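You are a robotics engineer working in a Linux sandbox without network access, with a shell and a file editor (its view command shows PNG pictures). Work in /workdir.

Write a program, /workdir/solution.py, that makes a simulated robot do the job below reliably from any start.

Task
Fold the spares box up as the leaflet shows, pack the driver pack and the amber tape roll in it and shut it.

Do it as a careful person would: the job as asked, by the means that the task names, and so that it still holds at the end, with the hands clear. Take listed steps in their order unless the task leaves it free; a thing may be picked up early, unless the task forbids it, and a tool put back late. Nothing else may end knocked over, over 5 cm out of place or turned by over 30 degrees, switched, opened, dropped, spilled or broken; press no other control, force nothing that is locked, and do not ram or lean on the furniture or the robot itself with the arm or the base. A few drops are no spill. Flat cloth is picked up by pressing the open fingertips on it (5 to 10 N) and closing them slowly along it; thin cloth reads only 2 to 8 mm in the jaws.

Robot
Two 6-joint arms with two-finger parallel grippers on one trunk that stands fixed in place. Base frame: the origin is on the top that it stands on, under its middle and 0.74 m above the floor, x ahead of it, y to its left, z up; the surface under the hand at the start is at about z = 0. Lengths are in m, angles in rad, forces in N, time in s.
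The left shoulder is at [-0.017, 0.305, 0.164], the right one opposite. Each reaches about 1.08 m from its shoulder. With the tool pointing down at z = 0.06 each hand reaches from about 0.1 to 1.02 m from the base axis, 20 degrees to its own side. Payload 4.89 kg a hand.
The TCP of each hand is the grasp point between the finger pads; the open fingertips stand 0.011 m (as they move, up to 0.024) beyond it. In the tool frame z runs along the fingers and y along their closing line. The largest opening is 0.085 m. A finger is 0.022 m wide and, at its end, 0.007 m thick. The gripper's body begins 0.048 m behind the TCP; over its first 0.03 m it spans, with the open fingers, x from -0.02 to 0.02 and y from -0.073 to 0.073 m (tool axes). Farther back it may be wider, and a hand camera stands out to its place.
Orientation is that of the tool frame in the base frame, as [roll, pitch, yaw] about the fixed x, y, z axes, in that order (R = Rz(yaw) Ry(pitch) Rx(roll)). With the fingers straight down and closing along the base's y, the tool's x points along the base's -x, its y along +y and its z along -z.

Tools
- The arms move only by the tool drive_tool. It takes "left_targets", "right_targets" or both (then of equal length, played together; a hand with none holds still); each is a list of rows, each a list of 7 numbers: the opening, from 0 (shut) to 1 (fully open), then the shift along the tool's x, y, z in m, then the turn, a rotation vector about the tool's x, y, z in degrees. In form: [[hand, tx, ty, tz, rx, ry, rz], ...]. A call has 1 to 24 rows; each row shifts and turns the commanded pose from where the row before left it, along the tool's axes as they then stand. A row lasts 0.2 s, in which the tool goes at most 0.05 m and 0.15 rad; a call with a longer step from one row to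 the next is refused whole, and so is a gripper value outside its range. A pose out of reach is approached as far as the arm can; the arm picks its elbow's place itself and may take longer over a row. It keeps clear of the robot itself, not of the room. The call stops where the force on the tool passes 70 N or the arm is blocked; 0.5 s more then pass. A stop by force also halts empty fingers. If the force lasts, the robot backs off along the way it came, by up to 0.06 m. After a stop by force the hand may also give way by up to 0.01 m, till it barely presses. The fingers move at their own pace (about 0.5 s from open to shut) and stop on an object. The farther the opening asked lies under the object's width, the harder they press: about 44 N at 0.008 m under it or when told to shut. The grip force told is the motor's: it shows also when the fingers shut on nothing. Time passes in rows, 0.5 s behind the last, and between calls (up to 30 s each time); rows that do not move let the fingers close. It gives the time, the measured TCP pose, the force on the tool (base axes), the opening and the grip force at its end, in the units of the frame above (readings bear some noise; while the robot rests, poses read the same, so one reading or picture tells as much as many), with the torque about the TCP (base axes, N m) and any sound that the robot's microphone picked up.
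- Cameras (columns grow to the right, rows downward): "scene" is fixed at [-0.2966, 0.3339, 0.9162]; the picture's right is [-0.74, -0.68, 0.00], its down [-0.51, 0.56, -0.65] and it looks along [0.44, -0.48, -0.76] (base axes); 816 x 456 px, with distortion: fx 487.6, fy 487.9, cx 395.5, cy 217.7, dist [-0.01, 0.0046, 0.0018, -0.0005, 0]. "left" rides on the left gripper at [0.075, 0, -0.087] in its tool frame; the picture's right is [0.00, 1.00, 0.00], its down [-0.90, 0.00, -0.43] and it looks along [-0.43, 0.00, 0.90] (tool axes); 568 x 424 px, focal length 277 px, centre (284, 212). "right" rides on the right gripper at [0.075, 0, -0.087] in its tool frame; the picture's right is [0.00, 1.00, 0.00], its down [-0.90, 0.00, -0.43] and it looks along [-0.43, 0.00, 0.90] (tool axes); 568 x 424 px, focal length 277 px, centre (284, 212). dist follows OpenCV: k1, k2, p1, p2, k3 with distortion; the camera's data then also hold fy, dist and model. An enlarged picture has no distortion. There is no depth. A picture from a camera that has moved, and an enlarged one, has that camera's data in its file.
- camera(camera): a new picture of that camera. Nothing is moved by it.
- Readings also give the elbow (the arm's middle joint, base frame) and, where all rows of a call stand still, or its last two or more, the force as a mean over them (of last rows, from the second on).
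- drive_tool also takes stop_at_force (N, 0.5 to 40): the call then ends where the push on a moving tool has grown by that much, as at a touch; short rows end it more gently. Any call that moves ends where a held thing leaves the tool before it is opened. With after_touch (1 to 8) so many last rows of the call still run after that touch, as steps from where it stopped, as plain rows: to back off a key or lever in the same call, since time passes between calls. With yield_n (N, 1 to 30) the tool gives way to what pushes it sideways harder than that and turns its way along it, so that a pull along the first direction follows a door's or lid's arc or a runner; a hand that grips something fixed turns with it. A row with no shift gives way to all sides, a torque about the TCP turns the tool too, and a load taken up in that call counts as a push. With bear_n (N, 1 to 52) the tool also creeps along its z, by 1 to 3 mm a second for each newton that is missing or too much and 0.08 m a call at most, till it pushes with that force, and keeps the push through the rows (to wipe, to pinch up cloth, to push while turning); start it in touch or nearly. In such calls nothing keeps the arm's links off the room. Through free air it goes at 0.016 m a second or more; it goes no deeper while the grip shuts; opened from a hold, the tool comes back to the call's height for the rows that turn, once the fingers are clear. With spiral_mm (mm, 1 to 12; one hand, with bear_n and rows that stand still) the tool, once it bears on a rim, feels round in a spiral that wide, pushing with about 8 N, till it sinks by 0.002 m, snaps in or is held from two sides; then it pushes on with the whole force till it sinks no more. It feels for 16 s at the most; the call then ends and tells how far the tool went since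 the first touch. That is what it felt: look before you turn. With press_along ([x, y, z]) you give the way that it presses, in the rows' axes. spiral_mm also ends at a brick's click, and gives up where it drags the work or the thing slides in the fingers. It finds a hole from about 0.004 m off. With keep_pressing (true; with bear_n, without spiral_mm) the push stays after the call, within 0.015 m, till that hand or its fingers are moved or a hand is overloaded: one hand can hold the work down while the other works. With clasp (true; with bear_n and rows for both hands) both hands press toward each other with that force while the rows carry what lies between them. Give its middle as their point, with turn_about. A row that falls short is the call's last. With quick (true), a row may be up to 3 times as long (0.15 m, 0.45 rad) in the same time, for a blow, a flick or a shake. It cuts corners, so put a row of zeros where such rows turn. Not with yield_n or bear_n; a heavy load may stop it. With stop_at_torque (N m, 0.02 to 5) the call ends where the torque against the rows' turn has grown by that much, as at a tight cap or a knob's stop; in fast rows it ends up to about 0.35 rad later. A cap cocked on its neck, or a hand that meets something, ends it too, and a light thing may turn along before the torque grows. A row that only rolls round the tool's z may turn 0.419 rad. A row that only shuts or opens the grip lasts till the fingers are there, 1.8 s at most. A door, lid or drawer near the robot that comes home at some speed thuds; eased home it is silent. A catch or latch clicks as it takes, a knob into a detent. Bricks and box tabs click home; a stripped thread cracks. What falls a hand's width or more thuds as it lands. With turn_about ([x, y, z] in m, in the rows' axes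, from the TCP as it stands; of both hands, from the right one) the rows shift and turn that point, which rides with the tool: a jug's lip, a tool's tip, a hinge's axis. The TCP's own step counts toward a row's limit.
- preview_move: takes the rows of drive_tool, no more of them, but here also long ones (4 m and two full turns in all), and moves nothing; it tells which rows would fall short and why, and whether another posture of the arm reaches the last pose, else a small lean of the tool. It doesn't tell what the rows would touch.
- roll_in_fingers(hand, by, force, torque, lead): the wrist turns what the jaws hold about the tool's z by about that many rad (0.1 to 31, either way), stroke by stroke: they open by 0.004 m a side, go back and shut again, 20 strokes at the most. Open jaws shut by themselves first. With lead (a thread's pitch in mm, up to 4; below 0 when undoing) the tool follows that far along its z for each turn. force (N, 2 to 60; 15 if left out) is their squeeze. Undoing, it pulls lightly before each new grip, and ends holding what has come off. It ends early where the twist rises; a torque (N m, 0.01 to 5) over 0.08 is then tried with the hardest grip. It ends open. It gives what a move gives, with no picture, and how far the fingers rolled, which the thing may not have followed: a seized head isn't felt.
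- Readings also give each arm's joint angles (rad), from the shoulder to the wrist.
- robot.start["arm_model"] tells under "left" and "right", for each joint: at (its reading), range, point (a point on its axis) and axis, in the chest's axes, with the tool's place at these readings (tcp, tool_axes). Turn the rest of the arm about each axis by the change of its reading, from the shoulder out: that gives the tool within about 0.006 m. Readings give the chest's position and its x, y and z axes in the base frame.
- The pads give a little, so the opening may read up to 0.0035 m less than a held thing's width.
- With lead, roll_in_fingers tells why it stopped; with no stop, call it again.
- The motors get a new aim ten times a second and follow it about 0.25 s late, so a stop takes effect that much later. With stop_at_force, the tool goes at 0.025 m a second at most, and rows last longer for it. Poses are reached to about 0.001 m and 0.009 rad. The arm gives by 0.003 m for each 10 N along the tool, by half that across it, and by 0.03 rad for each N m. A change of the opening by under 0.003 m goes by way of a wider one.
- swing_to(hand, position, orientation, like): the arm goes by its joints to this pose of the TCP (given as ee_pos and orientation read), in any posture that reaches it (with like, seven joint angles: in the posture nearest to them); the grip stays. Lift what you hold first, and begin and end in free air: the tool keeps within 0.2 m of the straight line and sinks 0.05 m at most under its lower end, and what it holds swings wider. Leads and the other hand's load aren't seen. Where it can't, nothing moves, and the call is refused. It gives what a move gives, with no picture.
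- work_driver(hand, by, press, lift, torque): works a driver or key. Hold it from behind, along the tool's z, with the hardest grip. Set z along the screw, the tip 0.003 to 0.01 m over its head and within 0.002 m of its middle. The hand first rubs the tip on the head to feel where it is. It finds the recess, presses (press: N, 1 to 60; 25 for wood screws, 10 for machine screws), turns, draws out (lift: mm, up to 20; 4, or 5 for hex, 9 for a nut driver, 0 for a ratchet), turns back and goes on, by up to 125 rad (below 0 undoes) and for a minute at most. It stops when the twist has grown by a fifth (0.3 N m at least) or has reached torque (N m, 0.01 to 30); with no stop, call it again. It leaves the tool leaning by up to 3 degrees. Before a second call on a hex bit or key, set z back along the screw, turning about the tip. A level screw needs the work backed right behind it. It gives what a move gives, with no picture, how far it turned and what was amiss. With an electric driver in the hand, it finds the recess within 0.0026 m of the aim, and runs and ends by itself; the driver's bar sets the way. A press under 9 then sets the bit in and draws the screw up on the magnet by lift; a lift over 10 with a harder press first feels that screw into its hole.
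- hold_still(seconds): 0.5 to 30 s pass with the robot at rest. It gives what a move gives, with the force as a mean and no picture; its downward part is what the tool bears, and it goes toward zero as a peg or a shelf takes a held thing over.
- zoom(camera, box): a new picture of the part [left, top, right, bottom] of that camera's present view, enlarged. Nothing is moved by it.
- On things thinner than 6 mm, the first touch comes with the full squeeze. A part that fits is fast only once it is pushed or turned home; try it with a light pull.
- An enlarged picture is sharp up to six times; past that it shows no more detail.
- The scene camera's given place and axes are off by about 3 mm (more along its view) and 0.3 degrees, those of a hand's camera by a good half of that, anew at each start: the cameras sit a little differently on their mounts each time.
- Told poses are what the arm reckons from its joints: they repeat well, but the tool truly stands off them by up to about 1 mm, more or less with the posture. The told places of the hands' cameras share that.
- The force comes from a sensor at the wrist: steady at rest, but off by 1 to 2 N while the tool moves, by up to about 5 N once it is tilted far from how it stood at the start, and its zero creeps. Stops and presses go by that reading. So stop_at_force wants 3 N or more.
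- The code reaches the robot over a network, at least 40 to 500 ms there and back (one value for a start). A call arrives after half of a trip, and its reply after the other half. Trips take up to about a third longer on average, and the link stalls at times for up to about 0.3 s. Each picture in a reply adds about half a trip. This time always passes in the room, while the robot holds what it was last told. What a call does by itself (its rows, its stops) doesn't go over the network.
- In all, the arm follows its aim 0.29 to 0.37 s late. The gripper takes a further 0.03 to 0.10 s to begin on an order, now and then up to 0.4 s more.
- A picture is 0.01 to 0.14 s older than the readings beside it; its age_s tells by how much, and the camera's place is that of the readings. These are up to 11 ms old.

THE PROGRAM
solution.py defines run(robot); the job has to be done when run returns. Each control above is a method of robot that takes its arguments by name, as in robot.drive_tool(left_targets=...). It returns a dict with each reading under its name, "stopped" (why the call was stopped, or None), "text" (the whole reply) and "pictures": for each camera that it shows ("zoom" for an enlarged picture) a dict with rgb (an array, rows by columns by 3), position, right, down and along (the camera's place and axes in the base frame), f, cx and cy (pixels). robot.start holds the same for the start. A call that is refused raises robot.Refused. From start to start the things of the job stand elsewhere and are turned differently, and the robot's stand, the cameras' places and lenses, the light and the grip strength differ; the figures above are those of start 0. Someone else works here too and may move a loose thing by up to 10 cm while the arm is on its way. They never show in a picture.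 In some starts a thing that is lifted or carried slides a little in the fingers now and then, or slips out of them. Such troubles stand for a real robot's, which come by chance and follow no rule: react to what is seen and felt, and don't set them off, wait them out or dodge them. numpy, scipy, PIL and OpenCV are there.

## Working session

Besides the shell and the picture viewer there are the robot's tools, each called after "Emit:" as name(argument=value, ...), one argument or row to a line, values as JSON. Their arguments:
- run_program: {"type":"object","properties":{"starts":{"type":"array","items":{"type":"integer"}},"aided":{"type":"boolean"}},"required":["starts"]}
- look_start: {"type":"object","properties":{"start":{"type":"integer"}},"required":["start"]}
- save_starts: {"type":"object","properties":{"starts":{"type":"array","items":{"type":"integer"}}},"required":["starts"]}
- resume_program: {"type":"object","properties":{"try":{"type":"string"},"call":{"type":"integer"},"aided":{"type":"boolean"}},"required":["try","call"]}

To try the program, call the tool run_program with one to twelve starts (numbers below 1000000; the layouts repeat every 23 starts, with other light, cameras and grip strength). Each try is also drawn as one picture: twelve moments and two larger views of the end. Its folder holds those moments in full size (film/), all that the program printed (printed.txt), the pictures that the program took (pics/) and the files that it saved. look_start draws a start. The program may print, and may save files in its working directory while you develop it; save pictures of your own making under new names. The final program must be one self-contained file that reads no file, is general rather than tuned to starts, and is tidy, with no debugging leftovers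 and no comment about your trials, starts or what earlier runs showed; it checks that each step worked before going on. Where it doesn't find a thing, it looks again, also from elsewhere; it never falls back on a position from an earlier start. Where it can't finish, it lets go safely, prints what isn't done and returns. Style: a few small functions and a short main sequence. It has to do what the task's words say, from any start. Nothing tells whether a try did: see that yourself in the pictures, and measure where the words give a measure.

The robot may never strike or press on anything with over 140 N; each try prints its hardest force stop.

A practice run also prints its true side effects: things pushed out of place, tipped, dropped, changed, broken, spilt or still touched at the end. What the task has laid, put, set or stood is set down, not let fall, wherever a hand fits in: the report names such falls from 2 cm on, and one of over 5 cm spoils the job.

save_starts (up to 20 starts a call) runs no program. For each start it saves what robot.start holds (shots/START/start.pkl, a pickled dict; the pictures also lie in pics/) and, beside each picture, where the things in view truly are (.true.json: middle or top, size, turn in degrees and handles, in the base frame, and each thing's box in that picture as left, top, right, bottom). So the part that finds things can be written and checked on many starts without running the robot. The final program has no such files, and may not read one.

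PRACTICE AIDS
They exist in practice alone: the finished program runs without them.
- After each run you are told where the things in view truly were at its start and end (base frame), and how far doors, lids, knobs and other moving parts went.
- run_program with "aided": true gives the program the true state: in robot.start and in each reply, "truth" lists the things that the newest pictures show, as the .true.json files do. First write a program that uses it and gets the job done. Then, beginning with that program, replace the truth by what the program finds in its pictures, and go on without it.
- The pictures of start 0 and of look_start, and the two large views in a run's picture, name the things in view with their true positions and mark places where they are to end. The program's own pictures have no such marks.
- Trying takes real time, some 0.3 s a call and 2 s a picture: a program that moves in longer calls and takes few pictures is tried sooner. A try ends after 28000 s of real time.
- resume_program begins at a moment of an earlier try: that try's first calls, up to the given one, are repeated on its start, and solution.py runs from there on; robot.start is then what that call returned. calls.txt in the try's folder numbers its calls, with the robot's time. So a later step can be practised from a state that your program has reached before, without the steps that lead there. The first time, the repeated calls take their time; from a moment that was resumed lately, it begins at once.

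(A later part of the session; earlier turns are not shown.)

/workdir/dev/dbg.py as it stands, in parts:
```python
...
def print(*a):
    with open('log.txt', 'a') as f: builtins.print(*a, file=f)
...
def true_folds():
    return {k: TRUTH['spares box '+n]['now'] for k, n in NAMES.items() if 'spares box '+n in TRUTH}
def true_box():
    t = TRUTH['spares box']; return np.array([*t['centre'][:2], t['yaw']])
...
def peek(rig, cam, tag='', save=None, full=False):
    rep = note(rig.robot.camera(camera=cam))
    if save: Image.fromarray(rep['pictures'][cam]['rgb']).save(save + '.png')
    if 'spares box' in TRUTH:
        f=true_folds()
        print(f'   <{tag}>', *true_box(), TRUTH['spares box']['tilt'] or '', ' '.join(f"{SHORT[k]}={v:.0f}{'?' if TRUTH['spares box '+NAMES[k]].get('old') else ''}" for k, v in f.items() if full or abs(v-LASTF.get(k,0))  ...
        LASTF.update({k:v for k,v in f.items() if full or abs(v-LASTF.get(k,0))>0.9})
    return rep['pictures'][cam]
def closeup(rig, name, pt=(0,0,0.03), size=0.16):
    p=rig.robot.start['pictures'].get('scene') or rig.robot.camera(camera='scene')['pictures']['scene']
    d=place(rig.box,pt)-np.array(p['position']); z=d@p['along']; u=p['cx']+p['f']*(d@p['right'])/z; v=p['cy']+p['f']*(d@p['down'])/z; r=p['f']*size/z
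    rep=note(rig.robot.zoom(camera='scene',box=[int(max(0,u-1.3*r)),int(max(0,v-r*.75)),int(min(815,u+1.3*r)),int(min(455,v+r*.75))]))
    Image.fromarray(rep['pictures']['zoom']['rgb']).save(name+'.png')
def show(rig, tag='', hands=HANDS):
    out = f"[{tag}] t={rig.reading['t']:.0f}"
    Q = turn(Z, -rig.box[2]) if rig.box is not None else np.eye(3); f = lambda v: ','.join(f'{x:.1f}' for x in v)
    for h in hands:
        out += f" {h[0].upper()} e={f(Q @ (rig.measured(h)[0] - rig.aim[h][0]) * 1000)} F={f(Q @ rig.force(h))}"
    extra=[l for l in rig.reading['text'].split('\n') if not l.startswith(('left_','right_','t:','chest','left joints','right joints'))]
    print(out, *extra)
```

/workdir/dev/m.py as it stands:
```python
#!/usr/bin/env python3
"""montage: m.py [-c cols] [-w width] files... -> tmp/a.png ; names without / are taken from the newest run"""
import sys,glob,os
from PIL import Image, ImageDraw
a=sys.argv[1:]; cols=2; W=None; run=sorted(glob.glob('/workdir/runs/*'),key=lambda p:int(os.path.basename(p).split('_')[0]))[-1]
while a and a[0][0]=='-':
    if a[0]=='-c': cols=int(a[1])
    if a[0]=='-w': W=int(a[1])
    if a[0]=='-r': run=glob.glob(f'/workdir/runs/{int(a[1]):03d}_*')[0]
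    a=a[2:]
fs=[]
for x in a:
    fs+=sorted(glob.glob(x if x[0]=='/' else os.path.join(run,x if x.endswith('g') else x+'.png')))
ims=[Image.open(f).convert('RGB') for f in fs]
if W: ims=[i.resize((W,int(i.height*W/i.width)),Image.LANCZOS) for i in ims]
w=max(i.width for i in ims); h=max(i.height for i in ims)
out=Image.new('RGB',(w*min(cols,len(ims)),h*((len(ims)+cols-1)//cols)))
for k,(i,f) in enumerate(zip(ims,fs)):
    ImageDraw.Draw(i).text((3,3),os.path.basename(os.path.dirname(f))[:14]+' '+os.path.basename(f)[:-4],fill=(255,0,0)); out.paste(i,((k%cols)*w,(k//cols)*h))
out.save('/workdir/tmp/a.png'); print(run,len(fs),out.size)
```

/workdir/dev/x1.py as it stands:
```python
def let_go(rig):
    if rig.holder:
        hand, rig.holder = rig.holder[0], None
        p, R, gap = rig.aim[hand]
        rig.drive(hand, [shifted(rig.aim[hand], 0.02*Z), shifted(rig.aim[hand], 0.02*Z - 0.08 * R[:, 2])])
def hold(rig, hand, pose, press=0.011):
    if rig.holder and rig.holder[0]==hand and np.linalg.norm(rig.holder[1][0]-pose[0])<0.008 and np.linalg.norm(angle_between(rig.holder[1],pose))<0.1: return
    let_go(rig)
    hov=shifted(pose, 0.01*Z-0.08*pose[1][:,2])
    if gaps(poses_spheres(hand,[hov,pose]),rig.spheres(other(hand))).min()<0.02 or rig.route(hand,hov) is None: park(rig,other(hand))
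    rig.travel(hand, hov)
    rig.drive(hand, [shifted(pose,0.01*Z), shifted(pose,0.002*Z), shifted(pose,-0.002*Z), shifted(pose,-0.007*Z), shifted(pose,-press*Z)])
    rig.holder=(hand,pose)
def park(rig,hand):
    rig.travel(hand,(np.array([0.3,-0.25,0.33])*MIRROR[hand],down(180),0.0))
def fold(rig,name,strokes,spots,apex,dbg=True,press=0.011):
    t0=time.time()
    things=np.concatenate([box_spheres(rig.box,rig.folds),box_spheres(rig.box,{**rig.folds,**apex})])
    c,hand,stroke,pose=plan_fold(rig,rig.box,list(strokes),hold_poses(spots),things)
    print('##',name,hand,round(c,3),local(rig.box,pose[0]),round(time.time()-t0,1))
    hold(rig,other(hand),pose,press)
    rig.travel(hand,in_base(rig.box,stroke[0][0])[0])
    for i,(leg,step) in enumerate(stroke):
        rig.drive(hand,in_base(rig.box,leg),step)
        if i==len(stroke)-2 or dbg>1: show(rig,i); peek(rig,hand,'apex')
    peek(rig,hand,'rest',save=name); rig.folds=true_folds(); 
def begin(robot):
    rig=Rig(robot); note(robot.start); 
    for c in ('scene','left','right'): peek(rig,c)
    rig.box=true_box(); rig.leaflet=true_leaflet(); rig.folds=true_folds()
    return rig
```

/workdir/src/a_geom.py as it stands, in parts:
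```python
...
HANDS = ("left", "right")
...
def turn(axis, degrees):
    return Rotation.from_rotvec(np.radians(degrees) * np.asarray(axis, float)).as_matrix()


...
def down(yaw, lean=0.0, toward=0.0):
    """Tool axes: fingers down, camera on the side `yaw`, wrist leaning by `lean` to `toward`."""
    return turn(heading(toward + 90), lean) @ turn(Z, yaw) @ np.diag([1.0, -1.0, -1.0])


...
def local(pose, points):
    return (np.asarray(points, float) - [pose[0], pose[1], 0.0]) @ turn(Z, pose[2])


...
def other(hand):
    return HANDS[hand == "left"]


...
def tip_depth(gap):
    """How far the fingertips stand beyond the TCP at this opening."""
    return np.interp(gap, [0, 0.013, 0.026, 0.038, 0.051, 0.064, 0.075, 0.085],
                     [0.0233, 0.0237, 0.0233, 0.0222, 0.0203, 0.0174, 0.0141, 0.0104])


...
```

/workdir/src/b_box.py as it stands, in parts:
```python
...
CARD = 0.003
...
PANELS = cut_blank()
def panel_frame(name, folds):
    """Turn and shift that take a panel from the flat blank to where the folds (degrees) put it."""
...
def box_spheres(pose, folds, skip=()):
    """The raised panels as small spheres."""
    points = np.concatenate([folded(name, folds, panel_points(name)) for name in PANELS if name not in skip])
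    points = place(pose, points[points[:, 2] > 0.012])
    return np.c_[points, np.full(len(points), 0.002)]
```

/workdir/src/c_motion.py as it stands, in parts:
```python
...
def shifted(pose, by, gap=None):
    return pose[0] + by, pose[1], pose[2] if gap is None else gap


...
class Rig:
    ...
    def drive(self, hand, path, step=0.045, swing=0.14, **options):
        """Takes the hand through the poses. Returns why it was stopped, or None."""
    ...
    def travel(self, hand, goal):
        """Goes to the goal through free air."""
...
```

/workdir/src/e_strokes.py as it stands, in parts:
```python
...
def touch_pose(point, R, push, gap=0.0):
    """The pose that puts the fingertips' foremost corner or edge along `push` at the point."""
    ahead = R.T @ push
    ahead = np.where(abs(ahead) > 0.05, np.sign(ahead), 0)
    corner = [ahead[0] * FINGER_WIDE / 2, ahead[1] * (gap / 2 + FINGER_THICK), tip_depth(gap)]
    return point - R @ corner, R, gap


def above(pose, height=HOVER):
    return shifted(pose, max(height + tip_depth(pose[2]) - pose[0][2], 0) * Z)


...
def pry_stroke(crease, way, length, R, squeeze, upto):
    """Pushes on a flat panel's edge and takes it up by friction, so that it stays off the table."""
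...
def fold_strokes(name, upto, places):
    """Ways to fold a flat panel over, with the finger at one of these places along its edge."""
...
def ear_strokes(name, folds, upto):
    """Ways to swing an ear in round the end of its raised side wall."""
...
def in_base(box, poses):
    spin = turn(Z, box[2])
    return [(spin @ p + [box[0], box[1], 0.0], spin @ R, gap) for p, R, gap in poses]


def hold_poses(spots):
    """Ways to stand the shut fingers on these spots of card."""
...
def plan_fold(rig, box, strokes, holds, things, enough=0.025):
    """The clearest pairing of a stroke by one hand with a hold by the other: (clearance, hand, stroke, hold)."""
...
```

View /workdir/tmp/a.png

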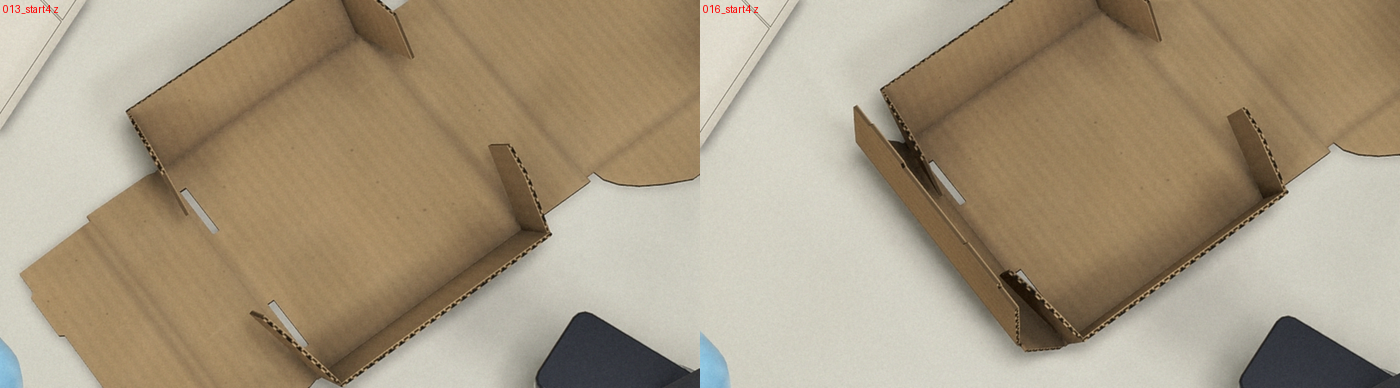

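```bash
cd /workdir && cat runs/017_start4/log.txt | cut -c1-160 | tail -32; python3 - <<'E'
import re
s=open('dev/x1.py').read()
s=s.replace("def fold(rig,name,strokes,spots,apex,dbg=True,press=0.011):","def fold(rig,name,strokes,spots,apex,dbg=True,press=0.011,wait=0):")
s=s.replace("        if i==len(stroke)-2 or dbg>1: show","        if i==len(stroke)-2 and wait: rig.reading=rig.robot.hold_still(seconds=wait)\n        if i==len(stroke)-2 or dbg>1: show")
open('dev/x1.py','w').write(s)
E
cat > dev/e9.py <<'E'
def run(robot):
    rig=begin(robot)
    for h in HANDS: rig.drive(h,[above(rig.aim[h],0.35)])
    for h in HANDS: park(rig,h)
    for s,m in ((-1,'-'),(1,'+')):
        fold(rig,'side'+m,fold_strokes('side'+m,148,(-0.02,0.02)),[(-s*0.055,0),(-s*0.045,0)],{'side'+m:142},wait=25); rig.box=true_box()
    for e,end in ((-1,'front ear'),(1,'back ear')):
        for s,m in ((1,'+'),(-1,'-')):
            up=150
            fold(rig,end+m,ear_strokes(end+m,rig.folds,up),[(0,-e*0.06),(-s*0.03,-e*0.04),(0,-e*0.11)],{end+m:up}); rig.box=true_box()
    let_go(rig)
    for h in HANDS: park(rig,h)
    closeup(rig,'z'); peek(rig,'left',full=True)
E
dev/b x1 e9
```

```text
   <> 0.248 -0.04 160.0  
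## side- right 0.032 [0.0566 0.0016 0.0272] 0.1
[4] t=31 L e=0.7,0.6,9.0 F=7.9,-2.9,24.8 R e=-0.6,0.3,1.4 F=-2.5,0.4,3.7
   <apex> 0.247 -0.04 160.0  S-=134
   <rest> 0.247 -0.041 160.0  S-=69
[138] t=38 R e=-0.9,0.1,1.3 F=-3.9,-0.0,2.6
   <apex> 0.247 -0.041 160.0  S-=134
   <rest> 0.247 -0.041 160.0  S-=74
[138] t=46 R e=-1.2,0.1,1.7 F=-2.4,-1.3,2.7
   <apex> 0.247 -0.041 160.0  S-=134
   <rest> 0.247 -0.041 160.0  S-=76
[138] t=54 R e=-0.9,0.2,1.8 F=-2.9,0.2,2.0
   <apex> 0.247 -0.041 160.0  S-=134
   <rest> 0.247 -0.041 160.0  S-=80
[148] t=87 R e=-2.4,-0.2,4.0 F=-6.2,1.5,6.9
   <apex> 0.247 -0.041 160.0  S-=140 FE-=-11 BE-=-11
   <rest> 0.247 -0.041 160.0  S-=82 FE-=-1 BE-=-1
[156] t=95 R e=-3.0,-0.0,6.5 F=-6.5,2.1,13.0
   <apex> 0.247 -0.041 160.0  S-=145 FE-=-22 BE-=-22
   <rest> 0.247 -0.041 160.0  S-=84 FE-=-9 BE-=-9
[164] t=104 R e=-3.5,0.2,8.2 F=-6.7,4.1,18.2
   <apex> 0.247 -0.041 160.0  S-=151 FE-=-40 BE-=-40
   <rest> 0.247 -0.041 160.0  S-=87 FE-=-26 BE-=-26
[172] t=112 R e=-1.8,-0.2,7.0 F=-2.8,1.8,18.2
   <apex> 0.247 -0.041 160.0  S-=160 FE-=-76 BE-=-76
   <rest> 0.247 -0.041 160.0  S-=91 FE-=-37 BE-=-37
[180] t=122 R e=-2.4,0.0,11.7 F=-2.7,6.3,28.6
   <apex> 0.247 -0.041 160.0  S-=162 FE-=-79 BE-=-79
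   <rest> 0.248 -0.041 160.0  S-=94 FE-=-41 BE-=-42
[95] t=129 R e=-1.3,0.1,1.1 F=-1.2,0.1,0.0
   <apex> 0.248 -0.041 160.0  
   <rest> 0.248 -0.041 160.0  
```

Emit:
run_program(
  starts=[4],
  aided=true,
)

```text
start 4: the program ran to its end; ended at 170 s after 72 calls; force stops 0; side effects: none; picture: runs/018_start4/film.png
truly, at the start (base frame, m): spares box middle [0.248, -0.04, 0.002], turned 160.0 degrees; spares box inside top [0.248, -0.042, 0.003], turned 160.0 degrees; amber tape roll middle [0.004, 0.179, 0.008], turned 50.0 degrees; box leaflet middle [0.564, -0.037, 0.133], turned -85.0 degrees; spares box left front ear middle [0.39, 0.022, 0.002], turned to -0.0 degrees (shut 90.0, open 0.0); spares box left side middle [0.354, -0.079, 0.002], turned to 0.0 degrees (shut 90.0, open 0.0); spares box left back ear middle [0.317, -0.179, 0.002], turned to 0.0 degrees (shut 90.0, open 0.0); spares box front wall middle [0.285, 0.06, 0.002], turned to -0.0 degrees (shut 90.0, open 0.0); spares box wall top middle [0.295, 0.087, 0.002], turned to -0.0 degrees (shut 90.0, open 0.0); spares box inner wall middle [0.305, 0.114, 0.002], turned to -0.0 degrees (shut 90.0, open 0.0); spares box left lid wing middle [0.271, -0.275, 0.002], turned to 0.0 degrees (shut 90.0, open 0.0); spares box back wall middle [0.211, -0.141, 0.002], turned to -0.0 degrees (shut 90.0, open 0.0)
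truly, at the end (base frame, m): spares box middle [0.251, -0.042, 0.002], turned 161.0 degrees; driver pack middle [0.224, 0.221, 0.009], turned 68.0 degrees; spares box inside top [0.251, -0.043, 0.003], turned 161.0 degrees; amber tape roll middle [0.004, 0.179, 0.008], turned 50.0 degrees; spares box left back ear middle [0.286, -0.143, 0.033], turned to 77.8 degrees (shut 90.0, open 0.0); spares box left lid wing middle [0.277, -0.276, 0.002], turned to 0.0 degrees (shut 90.0, open 0.0); spares box lid middle [0.182, -0.239, 0.002], turned to 0.1 degrees (shut 90.0, open 0.0); spares box left side middle [0.339, -0.073, 0.026], turned to 75.3 degrees (shut 90.0, open 0.0); spares box inner wall middle [0.306, 0.113, 0.003], turned to 1.2 degrees (shut 90.0, open 0.0); spares box back wall middle [0.216, -0.143, 0.002], turned to -0.2 degrees (shut 90.0, open 0.0); spares box right back ear middle [0.16, -0.1, 0.034], turned to 75.6 degrees (shut 90.0, open 0.0); spares box right front ear middle [0.218, 0.061, 0.034], turned to 75.2 degrees (shut 90.0, open 0.0); spares box wall top middle [0.297, 0.087, 0.002], turned to 1.1 degrees (shut 90.0, open 0.0); spares box lid flap middle [0.149, -0.331, 0.002], turned to 0.0 degrees (shut 90.0, open 0.0); spares box left front ear middle [0.342, 0.017, 0.033], turned to 75.4 degrees (shut 90.0, open 0.0); spares box front wall middle [0.287, 0.059, 0.002], turned to 0.0 degrees (shut 90.0, open 0.0)
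truly, parts that move: spares box left front ear turns from 90 (shut) to 0 (open) degrees: -0 at the start, -12.9 to 145.9 on the way, 75.4 at the end; spares box left side turns from 90 (shut) to 0 (open) degrees: 0 at the start, 0 to 140.8 on the way, 75.3 at the end; spares box left back ear turns from 90 (shut) to 0 (open) degrees: 0 at the start, -12.8 to 149.2 on the way, 77.8 at the end; spares box front wall turns from 90 (shut) to 0 (open) degrees: -0 at the start, -1.2 to 0.3 on the way, 0 at the end; spares box wall top turns from 90 (shut) to 0 (open) degrees: -0 at the start, -0 to 1.1 on the way, 1.1 at the end; spares box inner wall turns from 90 (shut) to 0 (open) degrees: -0 at the start, -0 to 1.3 on the way, 1.2 at the end; spares box left lid wing turns from 90 (shut) to 0 (open) degrees: 0 at the start, 0 to 0 on the way, 0 at the end; spares box back wall turns from 90 (shut) to 0 (open) degrees: -0 at the start, -0.5 to 0.3 on the way, -0.2 at the end
```

```bash
cd /workdir && dev/l | cut -c1-200; tail -3 runs/018*/calls.txt
```

```text
## /workdir/runs/018_start4
   <> 0.248 -0.04 160.0  
   <> 0.248 -0.04 160.0  
   <> 0.248 -0.04 160.0  
## side- right 0.032 [0.0566 0.0016 0.0272] 0.1
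[4] t=58 L e=0.7,1.4,8.8 F=6.8,-2.6,24.5 R e=-1.7,-0.2,3.5 F=-5.2,1.0,7.2
   <apex> 0.247 -0.041 160.0  S-=141 FE-=-13 BE-=-13
   <rest> 0.247 -0.041 160.0  S-=84 FE-=-0 BE-=-0
## side+ left 0.015 [-0.0435  0.      0.0287] 0.0
[4] t=105 L e=1.0,0.1,3.1 F=4.2,-0.8,7.2 R e=-3.7,-1.1,10.6 F=-4.5,3.0,30.3
   <apex> 0.251 -0.041 160.0  S+=141 FE+=-12 BE+=-12
   <rest> 0.251 -0.041 160.0  S+=84 FE+=-0 BE+=-0
## front ear+ left 0.044 [-0.0285  0.04    0.0287] 0.0
[1] t=118 L e=-0.3,0.0,0.4 F=-0.5,-1.2,0.1 R e=-1.9,0.1,10.4 F=0.5,7.0,33.5
   <apex> 0.252 -0.042 160.0  S+=81 FE+=145
   <rest> 0.252 -0.042 160.0  S+=77 FE+=75
## front ear- left 0.036 [0.0015 0.11   0.0287] 0.0
[1] t=132 L e=0.2,-0.1,0.4 F=0.1,-0.7,0.1 R e=0.2,1.1,10.5 F=7.5,9.1,38.3
   <apex> 0.25 -0.042 161.0  S-=80 FE-=146 FR=-1 RIM=1 IN=1
   <rest> 0.25 -0.042 161.0  S-=76 FE-=75
## back ear+ right 0.028 [ 0.0015 -0.11    0.0287] 0.1
[1] t=146 L e=-0.5,-0.6,10.7 F=8.0,-2.4,33.9 R e=-0.2,0.4,0.7 F=-0.8,1.5,0.3
   <apex> 0.251 -0.042 161.0  S+=76 BE+=146 FR=0
   <rest> 0.251 -0.042 161.0  S+=74 BE+=76
## back ear- right 0.028 [ 0.0015 -0.11    0.0287] 0.1
[1] t=156 L e=-0.7,-0.6,10.7 F=7.0,-1.8,33.6 R e=0.2,-0.5,0.6 F=0.1,1.1,0.3
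   <apex> 0.251 -0.042 161.0  S-=78 BE-=149
   <rest> 0.251 -0.042 161.0  S-=75 BE-=78
   <> 0.251 -0.042 161.0  S-=75 S+=74? FE-=75 FE+=75 BE-=78 BE+=76 FR=0 RIM=1 IN=1 BK=-0 LID=0 W-=0 W+=0? FL=0
70 169.2 s drive_tool
71 169.4 s zoom
72 169.8 s camera
```

```bash
cd /workdir && cat > dev/x2.py <<'E'
PROFILE=np.array([[0,0,0],[0,0.007,0],[0,0.0125,0.007]])
def on_inner(front, over, radius, gap=None):
    R,t=panel_frame('inner',{'front':front,'rim':over/2,'inner':over/2})
    point=R@(PANELS['inner'][1]-radius*Y-CARD/2*Z)+t
    return point-PROFILE[np.argmax(PROFILE@R[:,2])]
def front_strokes():
  for yaw in (0,180):
    R=down(yaw); G=0.045
    finger=lambda point,gap:(point-gap/2*Y+tip_depth(gap)*Z,R,gap)
    out=finger(np.array([0,-0.207,0.004]),G)
    st=pry_stroke(np.array([0,-0.137,CARD/2]),-Y,0.0505,R,0.006,60)
    st+=[([shifted(out,0.04*Z),out],0.012)]
    carry=lambda a,b:finger(np.maximum(on_inner(a,b,0.046 if a+b<90 else 0.04)-(0.008*Z if a+b<90 else 0),[-1,-1,0.004]),G)
    st+=[([carry(a,b) for a,b in L],0.012) for L in ([(0,20),(15,28),(35,30)],[(50,32),(65,35),(78,42)])]
    st+=[([finger(on_inner(a,b,r),G) for a,b,r in L],0.008) for L in ([(82,55,0.037),(83,70,0.036)],[(84,85,0.036),(85,98,0.029)],[(86,110,0.029),(86,122,0.029)])]
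    def jaw(b,r,slack):
        p=on_inner(90,b,r); return finger(p,p[1]+0.0832+slack)
    st+=[([jaw(120,0.029,0.008),jaw(122,0.029,0.002),jaw(133,0.029,0.001)],0.01),([jaw(144,0.03,0),jaw(153,0.031,0),jaw(161,0.032,0)],0.01),([jaw(169,0.033,0),jaw(177,0.034,0)],0.01)]
    e=st[-1][0][-1]
    st+=[([shifted(e,0*Z,0.0)]*3,0.01),([shifted(e,0*Z,0.03)]*2,0.01),([shifted(e,0.08*Z,0.03)],0.03)]
    yield st
E
cat > dev/e10.py <<'E'
def run(robot):
    rig=begin(robot)
    things=box_spheres(rig.box,rig.folds)
    c,hand,st,pose=plan_fold(rig,rig.box,list(front_strokes()),hold_poses([(0,0.04),(0,0.06)]),things)
    print('##',hand,c,local(rig.box,pose[0]))
    hold(rig,other(hand),pose,0.009)
    rig.travel(hand,in_base(rig.box,st[0][0])[0])
    for i,(leg,step) in enumerate(st):
        stop=rig.drive(hand,in_base(rig.box,leg),step); show(rig,i,[hand]); peek(rig,hand,save=f'l{i:02d}')
        if i>=5: closeup(rig,f'z{i:02d}',(0,-0.06,0.04),0.12)
        if stop or i==5 and true_folds()['front']<50: return
    let_go(rig)
    for h in HANDS: park(rig,h)
    closeup(rig,'z'); peek(rig,'left',full=True)
E
dev/b x1 x2 e10
```

```text
(no output)
```

Emit:
resume_program(
  try="018_start4",
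  call=72,
  aided=true,
)

```text
start 4: the program ran to its end; ended at 220 s after 52 calls; force stops 0; side effects: spares box is still touched; spares box inner is still touched; picture: runs/019_start4/film.png
truly, at the start (base frame, m): spares box middle [0.248, -0.04, 0.002], turned 160.0 degrees; spares box inside top [0.248, -0.042, 0.003], turned 160.0 degrees; amber tape roll middle [0.004, 0.179, 0.008], turned 50.0 degrees; box leaflet middle [0.564, -0.037, 0.133], turned -85.0 degrees; spares box left front ear middle [0.39, 0.022, 0.002], turned to -0.0 degrees (shut 90.0, open 0.0); spares box left side middle [0.354, -0.079, 0.002], turned to 0.0 degrees (shut 90.0, open 0.0); spares box left back ear middle [0.317, -0.179, 0.002], turned to 0.0 degrees (shut 90.0, open 0.0); spares box front wall middle [0.285, 0.06, 0.002], turned to -0.0 degrees (shut 90.0, open 0.0); spares box wall top middle [0.295, 0.087, 0.002], turned to -0.0 degrees (shut 90.0, open 0.0); spares box inner wall middle [0.305, 0.114, 0.002], turned to -0.0 degrees (shut 90.0, open 0.0); spares box left lid wing middle [0.271, -0.275, 0.002], turned to 0.0 degrees (shut 90.0, open 0.0); spares box back wall middle [0.211, -0.141, 0.002], turned to -0.0 degrees (shut 90.0, open 0.0)
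truly, at the end (base frame, m): spares box middle [0.252, -0.042, 0.002], turned 161.0 degrees; driver pack middle [0.224, 0.221, 0.009], turned 68.0 degrees; spares box inside top [0.251, -0.043, 0.003], turned 161.0 degrees; spares box wall top middle [0.279, 0.036, 0.056], turned to 16.6 degrees (shut 90.0, open 0.0); spares box inner wall middle [0.27, 0.012, 0.055], turned to 84.2 degrees (shut 90.0, open 0.0); spares box front wall middle [0.279, 0.036, 0.027], turned to 88.1 degrees (shut 90.0, open 0.0); spares box back wall middle [0.216, -0.143, 0.002], turned to 0.2 degrees (shut 90.0, open 0.0); spares box right front ear middle [0.22, 0.052, 0.031], turned to 89.2 degrees (shut 90.0, open 0.0); spares box left back ear middle [0.283, -0.142, 0.031], turned to 77.8 degrees (shut 90.0, open 0.0); spares box right back ear middle [0.164, -0.102, 0.031], turned to 75.6 degrees (shut 90.0, open 0.0); spares box left side middle [0.337, -0.072, 0.027], turned to 82.2 degrees (shut 90.0, open 0.0); spares box right side middle [0.167, -0.012, 0.027], turned to 82.2 degrees (shut 90.0, open 0.0); spares box lid middle [0.183, -0.239, 0.002], turned to -0.2 degrees (shut 90.0, open 0.0); spares box left lid wing middle [0.277, -0.276, 0.002], turned to 0.0 degrees (shut 90.0, open 0.0); spares box right lid wing middle [0.085, -0.209, 0.002], turned to 0.0 degrees (shut 90.0, open 0.0); box leaflet middle [0.564, -0.037, 0.133], turned -85.0 degrees
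truly, parts that move: spares box left front ear turns from 90 (shut) to 0 (open) degrees: -0 at the start, -12.9 to 145.9 on the way, 89.2 at the end; spares box left side turns from 90 (shut) to 0 (open) degrees: 0 at the start, 0 to 140.8 on the way, 82.2 at the end; spares box left back ear turns from 90 (shut) to 0 (open) degrees: 0 at the start, -12.8 to 149.2 on the way, 77.8 at the end; spares box front wall turns from 90 (shut) to 0 (open) degrees: -0 at the start, -1.2 to 93 on the way, 88.1 at the end; spares box wall top turns from 90 (shut) to 0 (open) degrees: -0 at the start, -0 to 23.9 on the way, 16.6 at the end; spares box inner wall turns from 90 (shut) to 0 (open) degrees: -0 at the start, -0 to 92.7 on the way, 84.2 at the end; spares box left lid wing turns from 90 (shut) to 0 (open) degrees: 0 at the start, 0 to 0 on the way, 0 at the end; spares box back wall turns from 90 (shut) to 0 (open) degrees: -0 at the start, -0.5 to 0.3 on the way, 0.2 at the end
```

```bash
cd /workdir && dev/l | cut -c1-200; dev/m.py -c 4 -w 400 'l0[3-9]' 'l1*'
```

```text
## /workdir/runs/019_start4
   <> 0.251 -0.042 161.0  S-=75 FE-=75 FE+=75 BE-=78 BE+=76 RIM=1 IN=1
   <> 0.251 -0.042 161.0  
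   <> 0.251 -0.042 161.0  
## left 0.02816818967662073 [-0.001   0.059   0.0287]
[0] t=179 L e=-0.2,-0.0,0.6 F=-0.3,-0.2,0.0
   <> 0.252 -0.042 161.0  S+=74
[1] t=184 L e=-0.5,-2.3,2.7 F=-0.0,-9.1,6.2
   <> 0.251 -0.043 161.0  RIM=24 IN=35
[2] t=185 L e=-0.0,-0.3,-0.4 F=0.2,-0.3,0.0
   <> 0.251 -0.043 161.0  RIM=8 IN=14
[3] t=188 L e=-0.1,-0.2,0.3 F=0.1,-0.5,0.1
   <> 0.251 -0.042 161.0  
[4] t=191 L e=0.1,-0.8,0.3 F=0.4,-3.4,0.6
   <> 0.251 -0.042 161.0  FR=23 RIM=21 IN=30
[5] t=194 L e=0.3,-0.5,0.9 F=1.0,-2.1,1.9
   <> 0.251 -0.042 161.0  FE-=84 FE+=83 FR=71 RIM=22 IN=31
[6] t=196 L e=-0.0,-0.1,1.2 F=-0.6,-1.7,3.4
   <> 0.251 -0.042 161.0  S+=76 FE-=98 FE+=98 FR=92 RIM=21 IN=29
[7] t=199 L e=-0.4,1.0,4.7 F=1.9,1.3,11.1
   <> 0.251 -0.042 161.0  S-=77 S+=77 FE-=96 FE+=96 FR=90 IN=63
[8] t=202 L e=-0.6,1.3,3.3 F=-0.9,2.6,6.6
   <> 0.251 -0.042 161.0  FE-=88 FE+=88 FR=83 IN=73
[9] t=204 L e=-0.9,-1.1,4.9 F=-1.5,-6.0,11.4
   <> 0.251 -0.042 161.0  S-=79 S+=79 FE-=102 FE+=102 FR=93 RIM=17 IN=59
[10] t=207 L e=-1.2,1.0,7.7 F=-0.9,-0.3,19.1
   <> 0.251 -0.042 161.0  IN=74
[11] t=209 L e=-1.0,3.7,10.3 F=2.4,6.8,24.0
   <> 0.252 -0.042 161.0  FE-=99 FE+=99 FR=90 RIM=14 IN=81
[12] t=216 L e=-1.2,0.7,4.5 F=-0.5,-1.0,10.9
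   <> 0.252 -0.042 161.0  S-=82 S+=82 FE-=93 FE+=93 FR=87 IN=92
[13] t=219 L e=0.0,0.0,0.0 F=0.4,-1.1,5.1 stopped in row 1 (left hand): the held thing left the tool; the commanded pose is now the measured one
   <> 0.252 -0.042 161.0  FE-=89 FE+=89 FR=88 RIM=17 IN=84
/workdir/runs/019_start4 11 (1600, 894)
```

View /workdir/tmp/a.png

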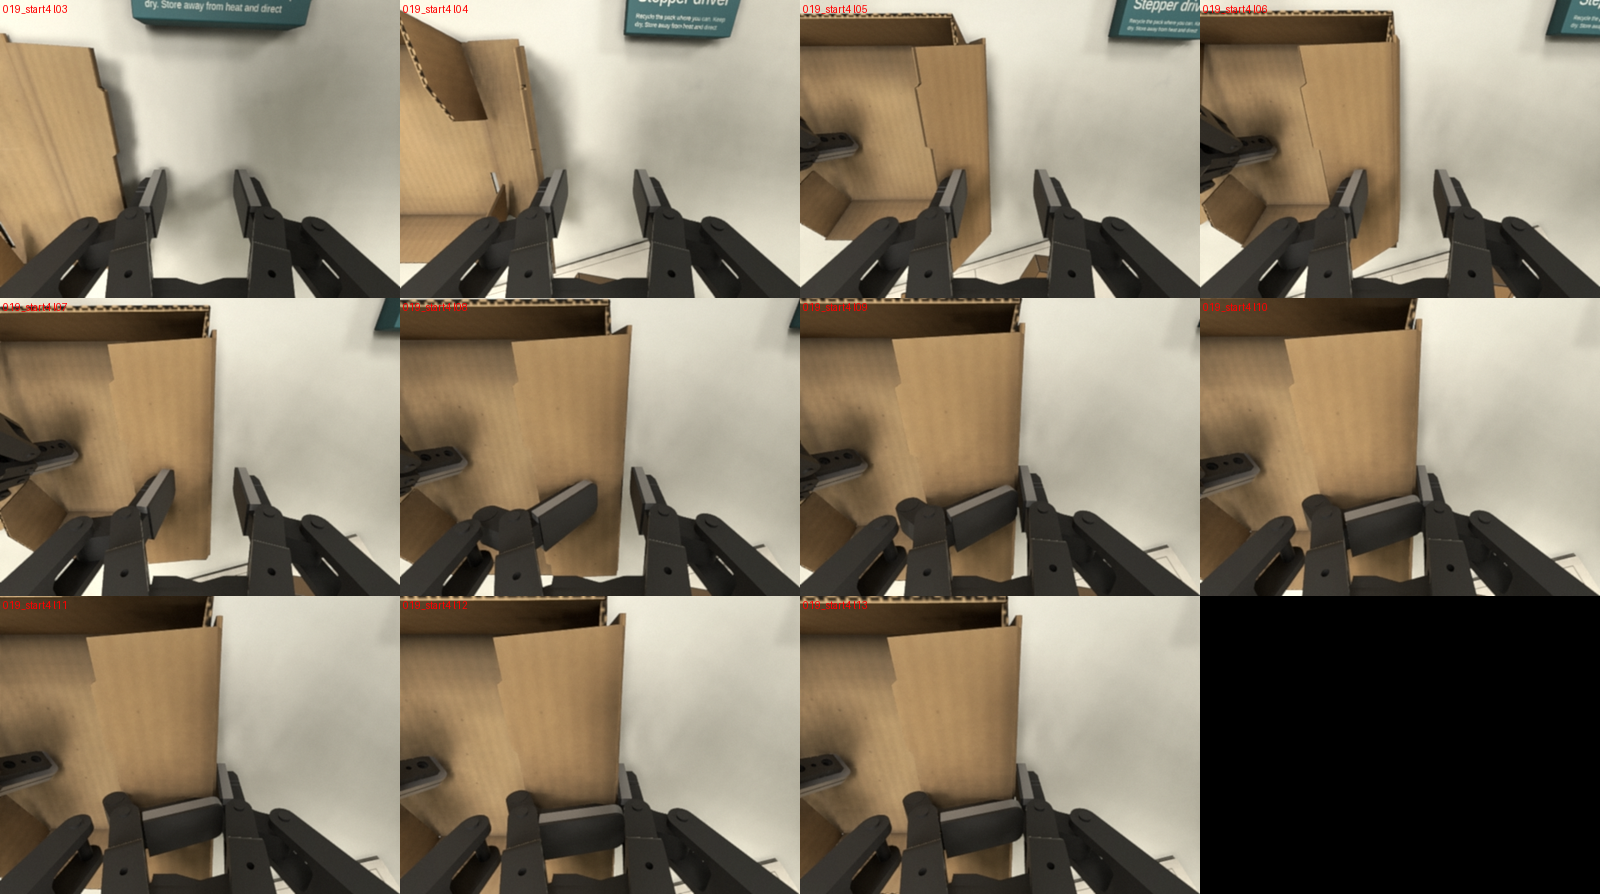

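```bash
cd /workdir && cat > dev/x2.py <<'E'
PROFILE=np.array([[0,0,0],[0,0.007,0],[0,0.0125,0.007]])
def on_inner(front, over, radius, yaw, lean=0, gap=0.0, slack=None, sink=0):
    rim=max(min(0.42*over,22),over-100) if over<178 else 90
    F,t=panel_frame('inner',{'front':front,'rim':rim,'inner':over-rim})
    point=F@(PANELS['inner'][1]-radius*Y-CARD/2*Z)+t-sink*Z
    R=down(yaw,lean,-90); T=turn(X,lean); prof=PROFILE@T.T
    point=np.maximum(point-prof[np.argmax(prof@F[:,2])],[-1,-1,0.004])
    if slack is not None: gap=(point[1]+0.0832+slack)/T[1,1]
    return point-gap/2*T[:,1]-tip_depth(gap)*R[:,2],R,gap
def front_strokes():
  for yaw in (0,180):
    R=down(yaw); G=0.055
    out=touch_pose(np.array([0,-0.2,0.004]),R,Y)
    st=pry_stroke(np.array([0,-0.137,CARD/2]),-Y,0.0505,R,0.006,60)
    st+=[([out]+[on_inner(a,b,0.046,yaw,sink=0.008) for a,b in [(0,20),(10,35),(25,48)]]+[on_inner(a,b,0.04,yaw) for a,b in [(45,50),(65,50),(80,52)]],0.012)]
    st+=[([on_inner(a,b,r,yaw) for a,b,r in L],0.008) for L in ([(85,65,0.04),(86,80,0.04),(86,95,0.033)],[(86,110,0.033),(86,122,0.033)],[(86,135,0.033)])]
    st+=[([on_inner(a,b,r,yaw) for a,b,r in [(86,110,0.033),(80,90,0.036),(65,75,0.036),(45,60,0.04),(30,50,0.04)]],0.02)]
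    st+=[([shifted(st[-1][0][-1],0.03*Z-0.01*Y),on_inner(30,55,0.04,yaw,30,G)],0.03)]
    st+=[([on_inner(a,b,0.04,yaw,30,G) for a,b in [(45,62),(60,70),(75,75),(85,85)]],0.012)]
    st+=[([on_inner(90,b,r,yaw,l,slack=s) for b,r,l,s in L],0.008) for L in ([(95,0.036,30,0.002),(110,0.036,30,0),(122,0.036,28,0)],[(134,0.036,23,0),(145,0.036,18,0)],[(155,0.036,12,0),(165,0.036,7,0)],[(172,0.036,3,0),(179,0.036,0,0)])]
    e=st[-1][0][-1]
    st+=[([shifted(e,0*Z,0.0)]*3,0.01),([shifted(e,0*Z,0.03)]*2,0.01),([shifted(e,0.08*Z,0.03)],0.03)]
    yield st
E
sed -i "s/if i>=5: closeup.*/pass/; s/if stop or i==5 and true_folds()\['front'\]<50: return/if stop and 'left the tool' not in stop: return/" dev/e10.py; dev/b x1 x2 e10
```

```text
(no output)
```

Emit:
resume_program(
  try="018_start4",
  call=72,
  aided=true,
)

```text
start 4: the program ran to its end; ended at 236 s after 48 calls; force stops 0; side effects: none; picture: runs/020_start4/film.png
truly, at the start (base frame, m): spares box middle [0.248, -0.04, 0.002], turned 160.0 degrees; spares box inside top [0.248, -0.042, 0.003], turned 160.0 degrees; amber tape roll middle [0.004, 0.179, 0.008], turned 50.0 degrees; box leaflet middle [0.564, -0.037, 0.133], turned -85.0 degrees; spares box left front ear middle [0.39, 0.022, 0.002], turned to -0.0 degrees (shut 90.0, open 0.0); spares box left side middle [0.354, -0.079, 0.002], turned to 0.0 degrees (shut 90.0, open 0.0); spares box left back ear middle [0.317, -0.179, 0.002], turned to 0.0 degrees (shut 90.0, open 0.0); spares box front wall middle [0.285, 0.06, 0.002], turned to -0.0 degrees (shut 90.0, open 0.0); spares box wall top middle [0.295, 0.087, 0.002], turned to -0.0 degrees (shut 90.0, open 0.0); spares box inner wall middle [0.305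, 0.114, 0.002], turned to -0.0 degrees (shut 90.0, open 0.0); spares box left lid wing middle [0.271, -0.275, 0.002], turned to 0.0 degrees (shut 90.0, open 0.0); spares box back wall middle [0.211, -0.141, 0.002], turned to -0.0 degrees (shut 90.0, open 0.0)
truly, at the end (base frame, m): spares box middle [0.247, -0.033, 0.002], turned 160.0 degrees; driver pack middle [0.224, 0.221, 0.009], turned 68.0 degrees; spares box inside top [0.246, -0.034, 0.003], turned 160.0 degrees; amber tape roll middle [0.004, 0.179, 0.008], turned 50.0 degrees; spares box left back ear middle [0.276, -0.133, 0.03], turned to 77.5 degrees (shut 90.0, open 0.0); spares box left lid wing middle [0.271, -0.267, 0.002], turned to 0.0 degrees (shut 90.0, open 0.0); spares box inner wall middle [0.278, 0.055, 0.061], turned to 69.9 degrees (shut 90.0, open 0.0); spares box wall top middle [0.285, 0.075, 0.045], turned to 28.8 degrees (shut 90.0, open 0.0); spares box lid middle [0.177, -0.23, 0.002], turned to -0.0 degrees (shut 90.0, open 0.0); spares box left side middle [0.331, -0.063, 0.027], turned to 84.0 degrees (shut 90.0, open 0.0); spares box back wall middle [0.211, -0.134, 0.002], turned to 0.0 degrees (shut 90.0, open 0.0); spares box right front ear middle [0.217, 0.065, 0.03], turned to 82.4 degrees (shut 90.0, open 0.0); spares box front wall middle [0.279, 0.059, 0.022], turned to 51.1 degrees (shut 90.0, open 0.0); spares box right back ear middle [0.157, -0.096, 0.03], turned to 67.2 degrees (shut 90.0, open 0.0); spares box lid flap middle [0.144, -0.322, 0.002], turned to 0.0 degrees (shut 90.0, open 0.0); spares box left front ear middle [0.331, 0.024, 0.03], turned to 82.5 degrees (shut 90.0, open 0.0)
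truly, parts that move: spares box left front ear turns from 90 (shut) to 0 (open) degrees: -0 at the start, -0 to 93.3 on the way, 82.5 at the end; spares box left side turns from 90 (shut) to 0 (open) degrees: 0 at the start, 0 to 87.7 on the way, 84 at the end; spares box left back ear turns from 90 (shut) to 0 (open) degrees: 0 at the start, 0 to 77.8 on the way, 77.5 at the end; spares box front wall turns from 90 (shut) to 0 (open) degrees: -0 at the start, -0.1 to 90.8 on the way, 51.1 at the end; spares box wall top turns from 90 (shut) to 0 (open) degrees: -0 at the start, -0 to 58 on the way, 28.8 at the end; spares box inner wall turns from 90 (shut) to 0 (open) degrees: -0 at the start, -0 to 121.4 on the way, 69.9 at the end; spares box left lid wing turns from 90 (shut) to 0 (open) degrees: 0 at the start, 0 to 0 on the way, 0 at the end; spares box back wall turns from 90 (shut) to 0 (open) degrees: -0 at the start, -0.2 to 0.2 on the way, 0 at the end
```

```bash
cd /workdir && dev/l | cut -c1-200; dev/m.py -c 5 -w 320 'l0[3-9]' 'l1*' z
```

```text
## /workdir/runs/020_start4
   <> 0.251 -0.042 161.0  S-=75 FE-=75 FE+=75 BE-=78 BE+=76 RIM=1 IN=1
   <> 0.251 -0.042 161.0  
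   <> 0.251 -0.042 161.0  
## left 0.013550506191730014 [0.0016 0.0616 0.0272]
[0] t=183 L e=-0.4,-0.4,0.0 F=-0.2,-0.5,0.2
   <> 0.245 -0.038 159.0  S+=87 BE+=72
[1] t=188 L e=-0.0,-2.3,2.2 F=0.3,-7.3,5.3
   <> 0.245 -0.04 159.0  RIM=13 IN=48
[2] t=190 L e=0.0,0.4,0.3 F=-0.3,-0.1,-0.4
   <> 0.245 -0.039 159.0  RIM=2 IN=21
[3] t=195 L e=0.4,-0.6,-0.1 F=-0.5,-2.1,0.2
   <> 0.245 -0.039 159.0  S+=86 FE-=88 FE+=89 BE+=70 FR=86 RIM=8 IN=34
[4] t=198 L e=0.2,-1.1,3.0 F=1.7,-4.3,7.2
   <> 0.245 -0.039 159.0  S-=78 FE-=93 FE+=91 FR=91 RIM=11 IN=76
[5] t=200 L e=0.2,1.9,11.3 F=4.9,2.5,29.8
   <> 0.245 -0.039 159.0  S-=79 FE+=96 RIM=7 IN=92
[6] t=201 L e=0.1,1.9,10.7 F=7.4,2.4,28.4
   <> 0.245 -0.039 159.0  S-=81 FE-=90 FE+=90 RIM=14 IN=103
[7] t=204 L e=0.1,-1.0,0.2 F=-0.3,-0.6,-0.2
   <> 0.245 -0.039 159.0  FE-=80 FE+=84 FR=50 RIM=4 IN=53
[8] t=206 L e=-0.2,-0.6,0.0 F=-1.3,-0.5,-0.6
   <> 0.245 -0.039 159.0  
[9] t=209 L e=-0.2,0.2,0.1 F=-1.3,-1.3,0.4
   <> 0.245 -0.039 159.0  S-=80 FE-=90 FE+=90 FR=90 RIM=7 IN=73
[10] t=212 L e=0.0,0.0,0.0 F=-0.2,-1.1,3.6 stopped in row 4 (left hand): the held thing left the tool; the commanded pose is now the measured one
   <> 0.245 -0.039 159.0  RIM=11 IN=98
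[11] t=214 L e=-1.0,1.0,9.9 F=4.6,-2.1,27.7
   <> 0.245 -0.039 159.0  S-=83 RIM=18 IN=108
[12] t=215 L e=-0.8,3.1,10.2 F=3.4,7.0,27.0
   <> 0.245 -0.039 159.0  S-=84 RIM=30 IN=113
[13] t=218 L e=-0.3,0.8,0.7 F=-0.5,2.3,1.7
   <> 0.245 -0.038 159.0  S-=88 S+=88 RIM=51 IN=121
[14] t=220 L e=0.9,-0.1,-0.6 F=0.1,-2.0,0.6
   <> 0.245 -0.04 160.0  RIM=58
[15] t=222 L e=-0.2,0.8,-0.4 F=-0.2,0.7,1.0
   <> 0.245 -0.039 160.0  RIM=47 IN=113
[16] t=223 L e=0.1,0.6,-0.7 F=-0.4,-0.8,-0.4
   <> 0.247 -0.033 160.0  S-=84 S+=86 FE-=82 FE+=84 BE+=67 FR=51 RIM=29 IN=70
   <> 0.247 -0.033 160.0  S-=84 S+=86? FE-=82 FE+=82 BE-=78 BE+=67 FR=51 RIM=29 IN=70 BK=0 LID=-0 W-=0 FL=0
/workdir/runs/020_start4 15 (1600, 714)
```

View /workdir/tmp/a.png

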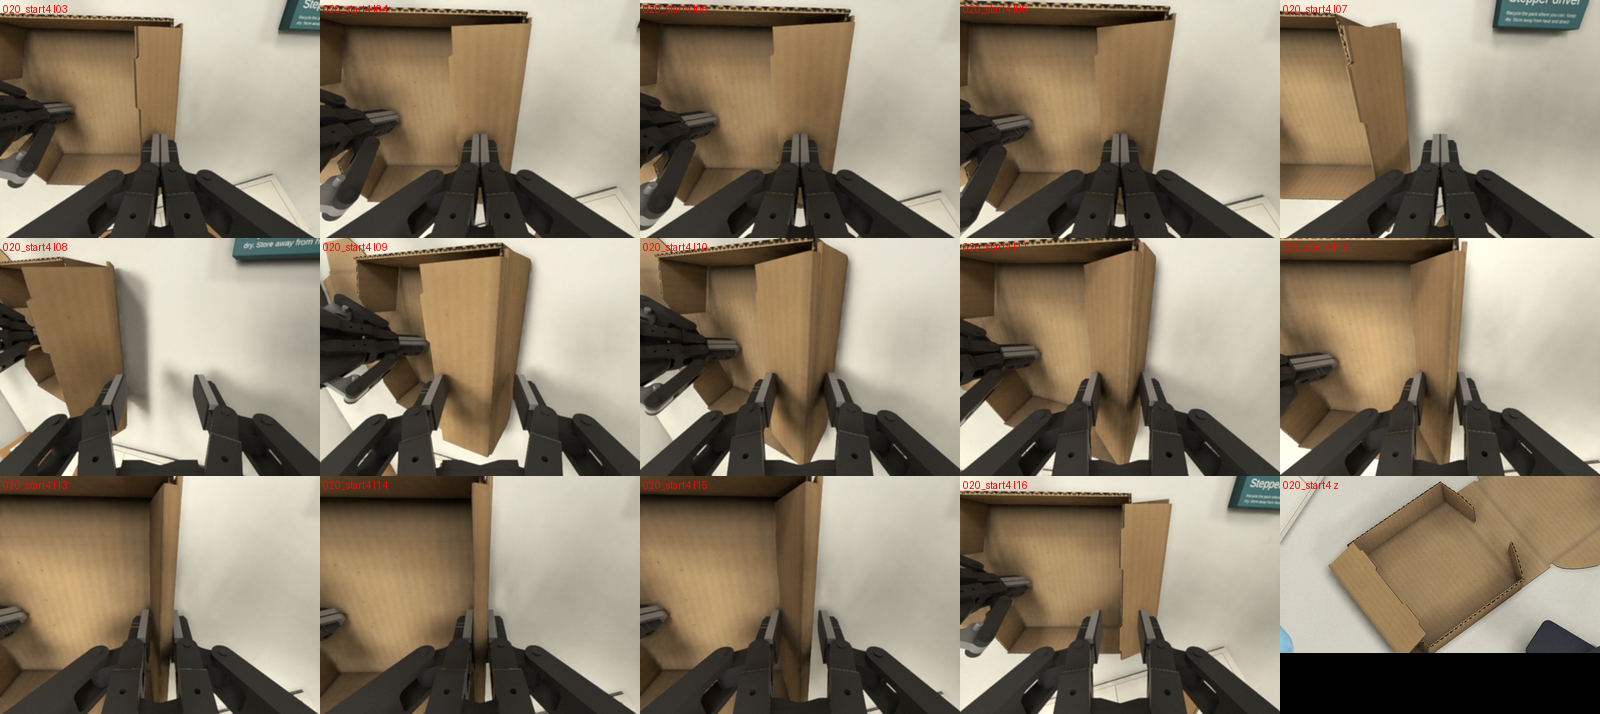

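```bash
cd /workdir && ls runs/020_start4/film; dev/m.py -c 2 -w 800 '/workdir/runs/020_start4/film/*0[2579]*'
```

```text
00_169s.png
01_170s.png
02_170s.png
03_180s.png
04_190s.png
05_201s.png
06_201s.png
07_212s.png
08_223s.png
09_235s.png
10_235s.png
11_236s.png
/workdir/runs/020_start4 4 (1600, 1000)
```

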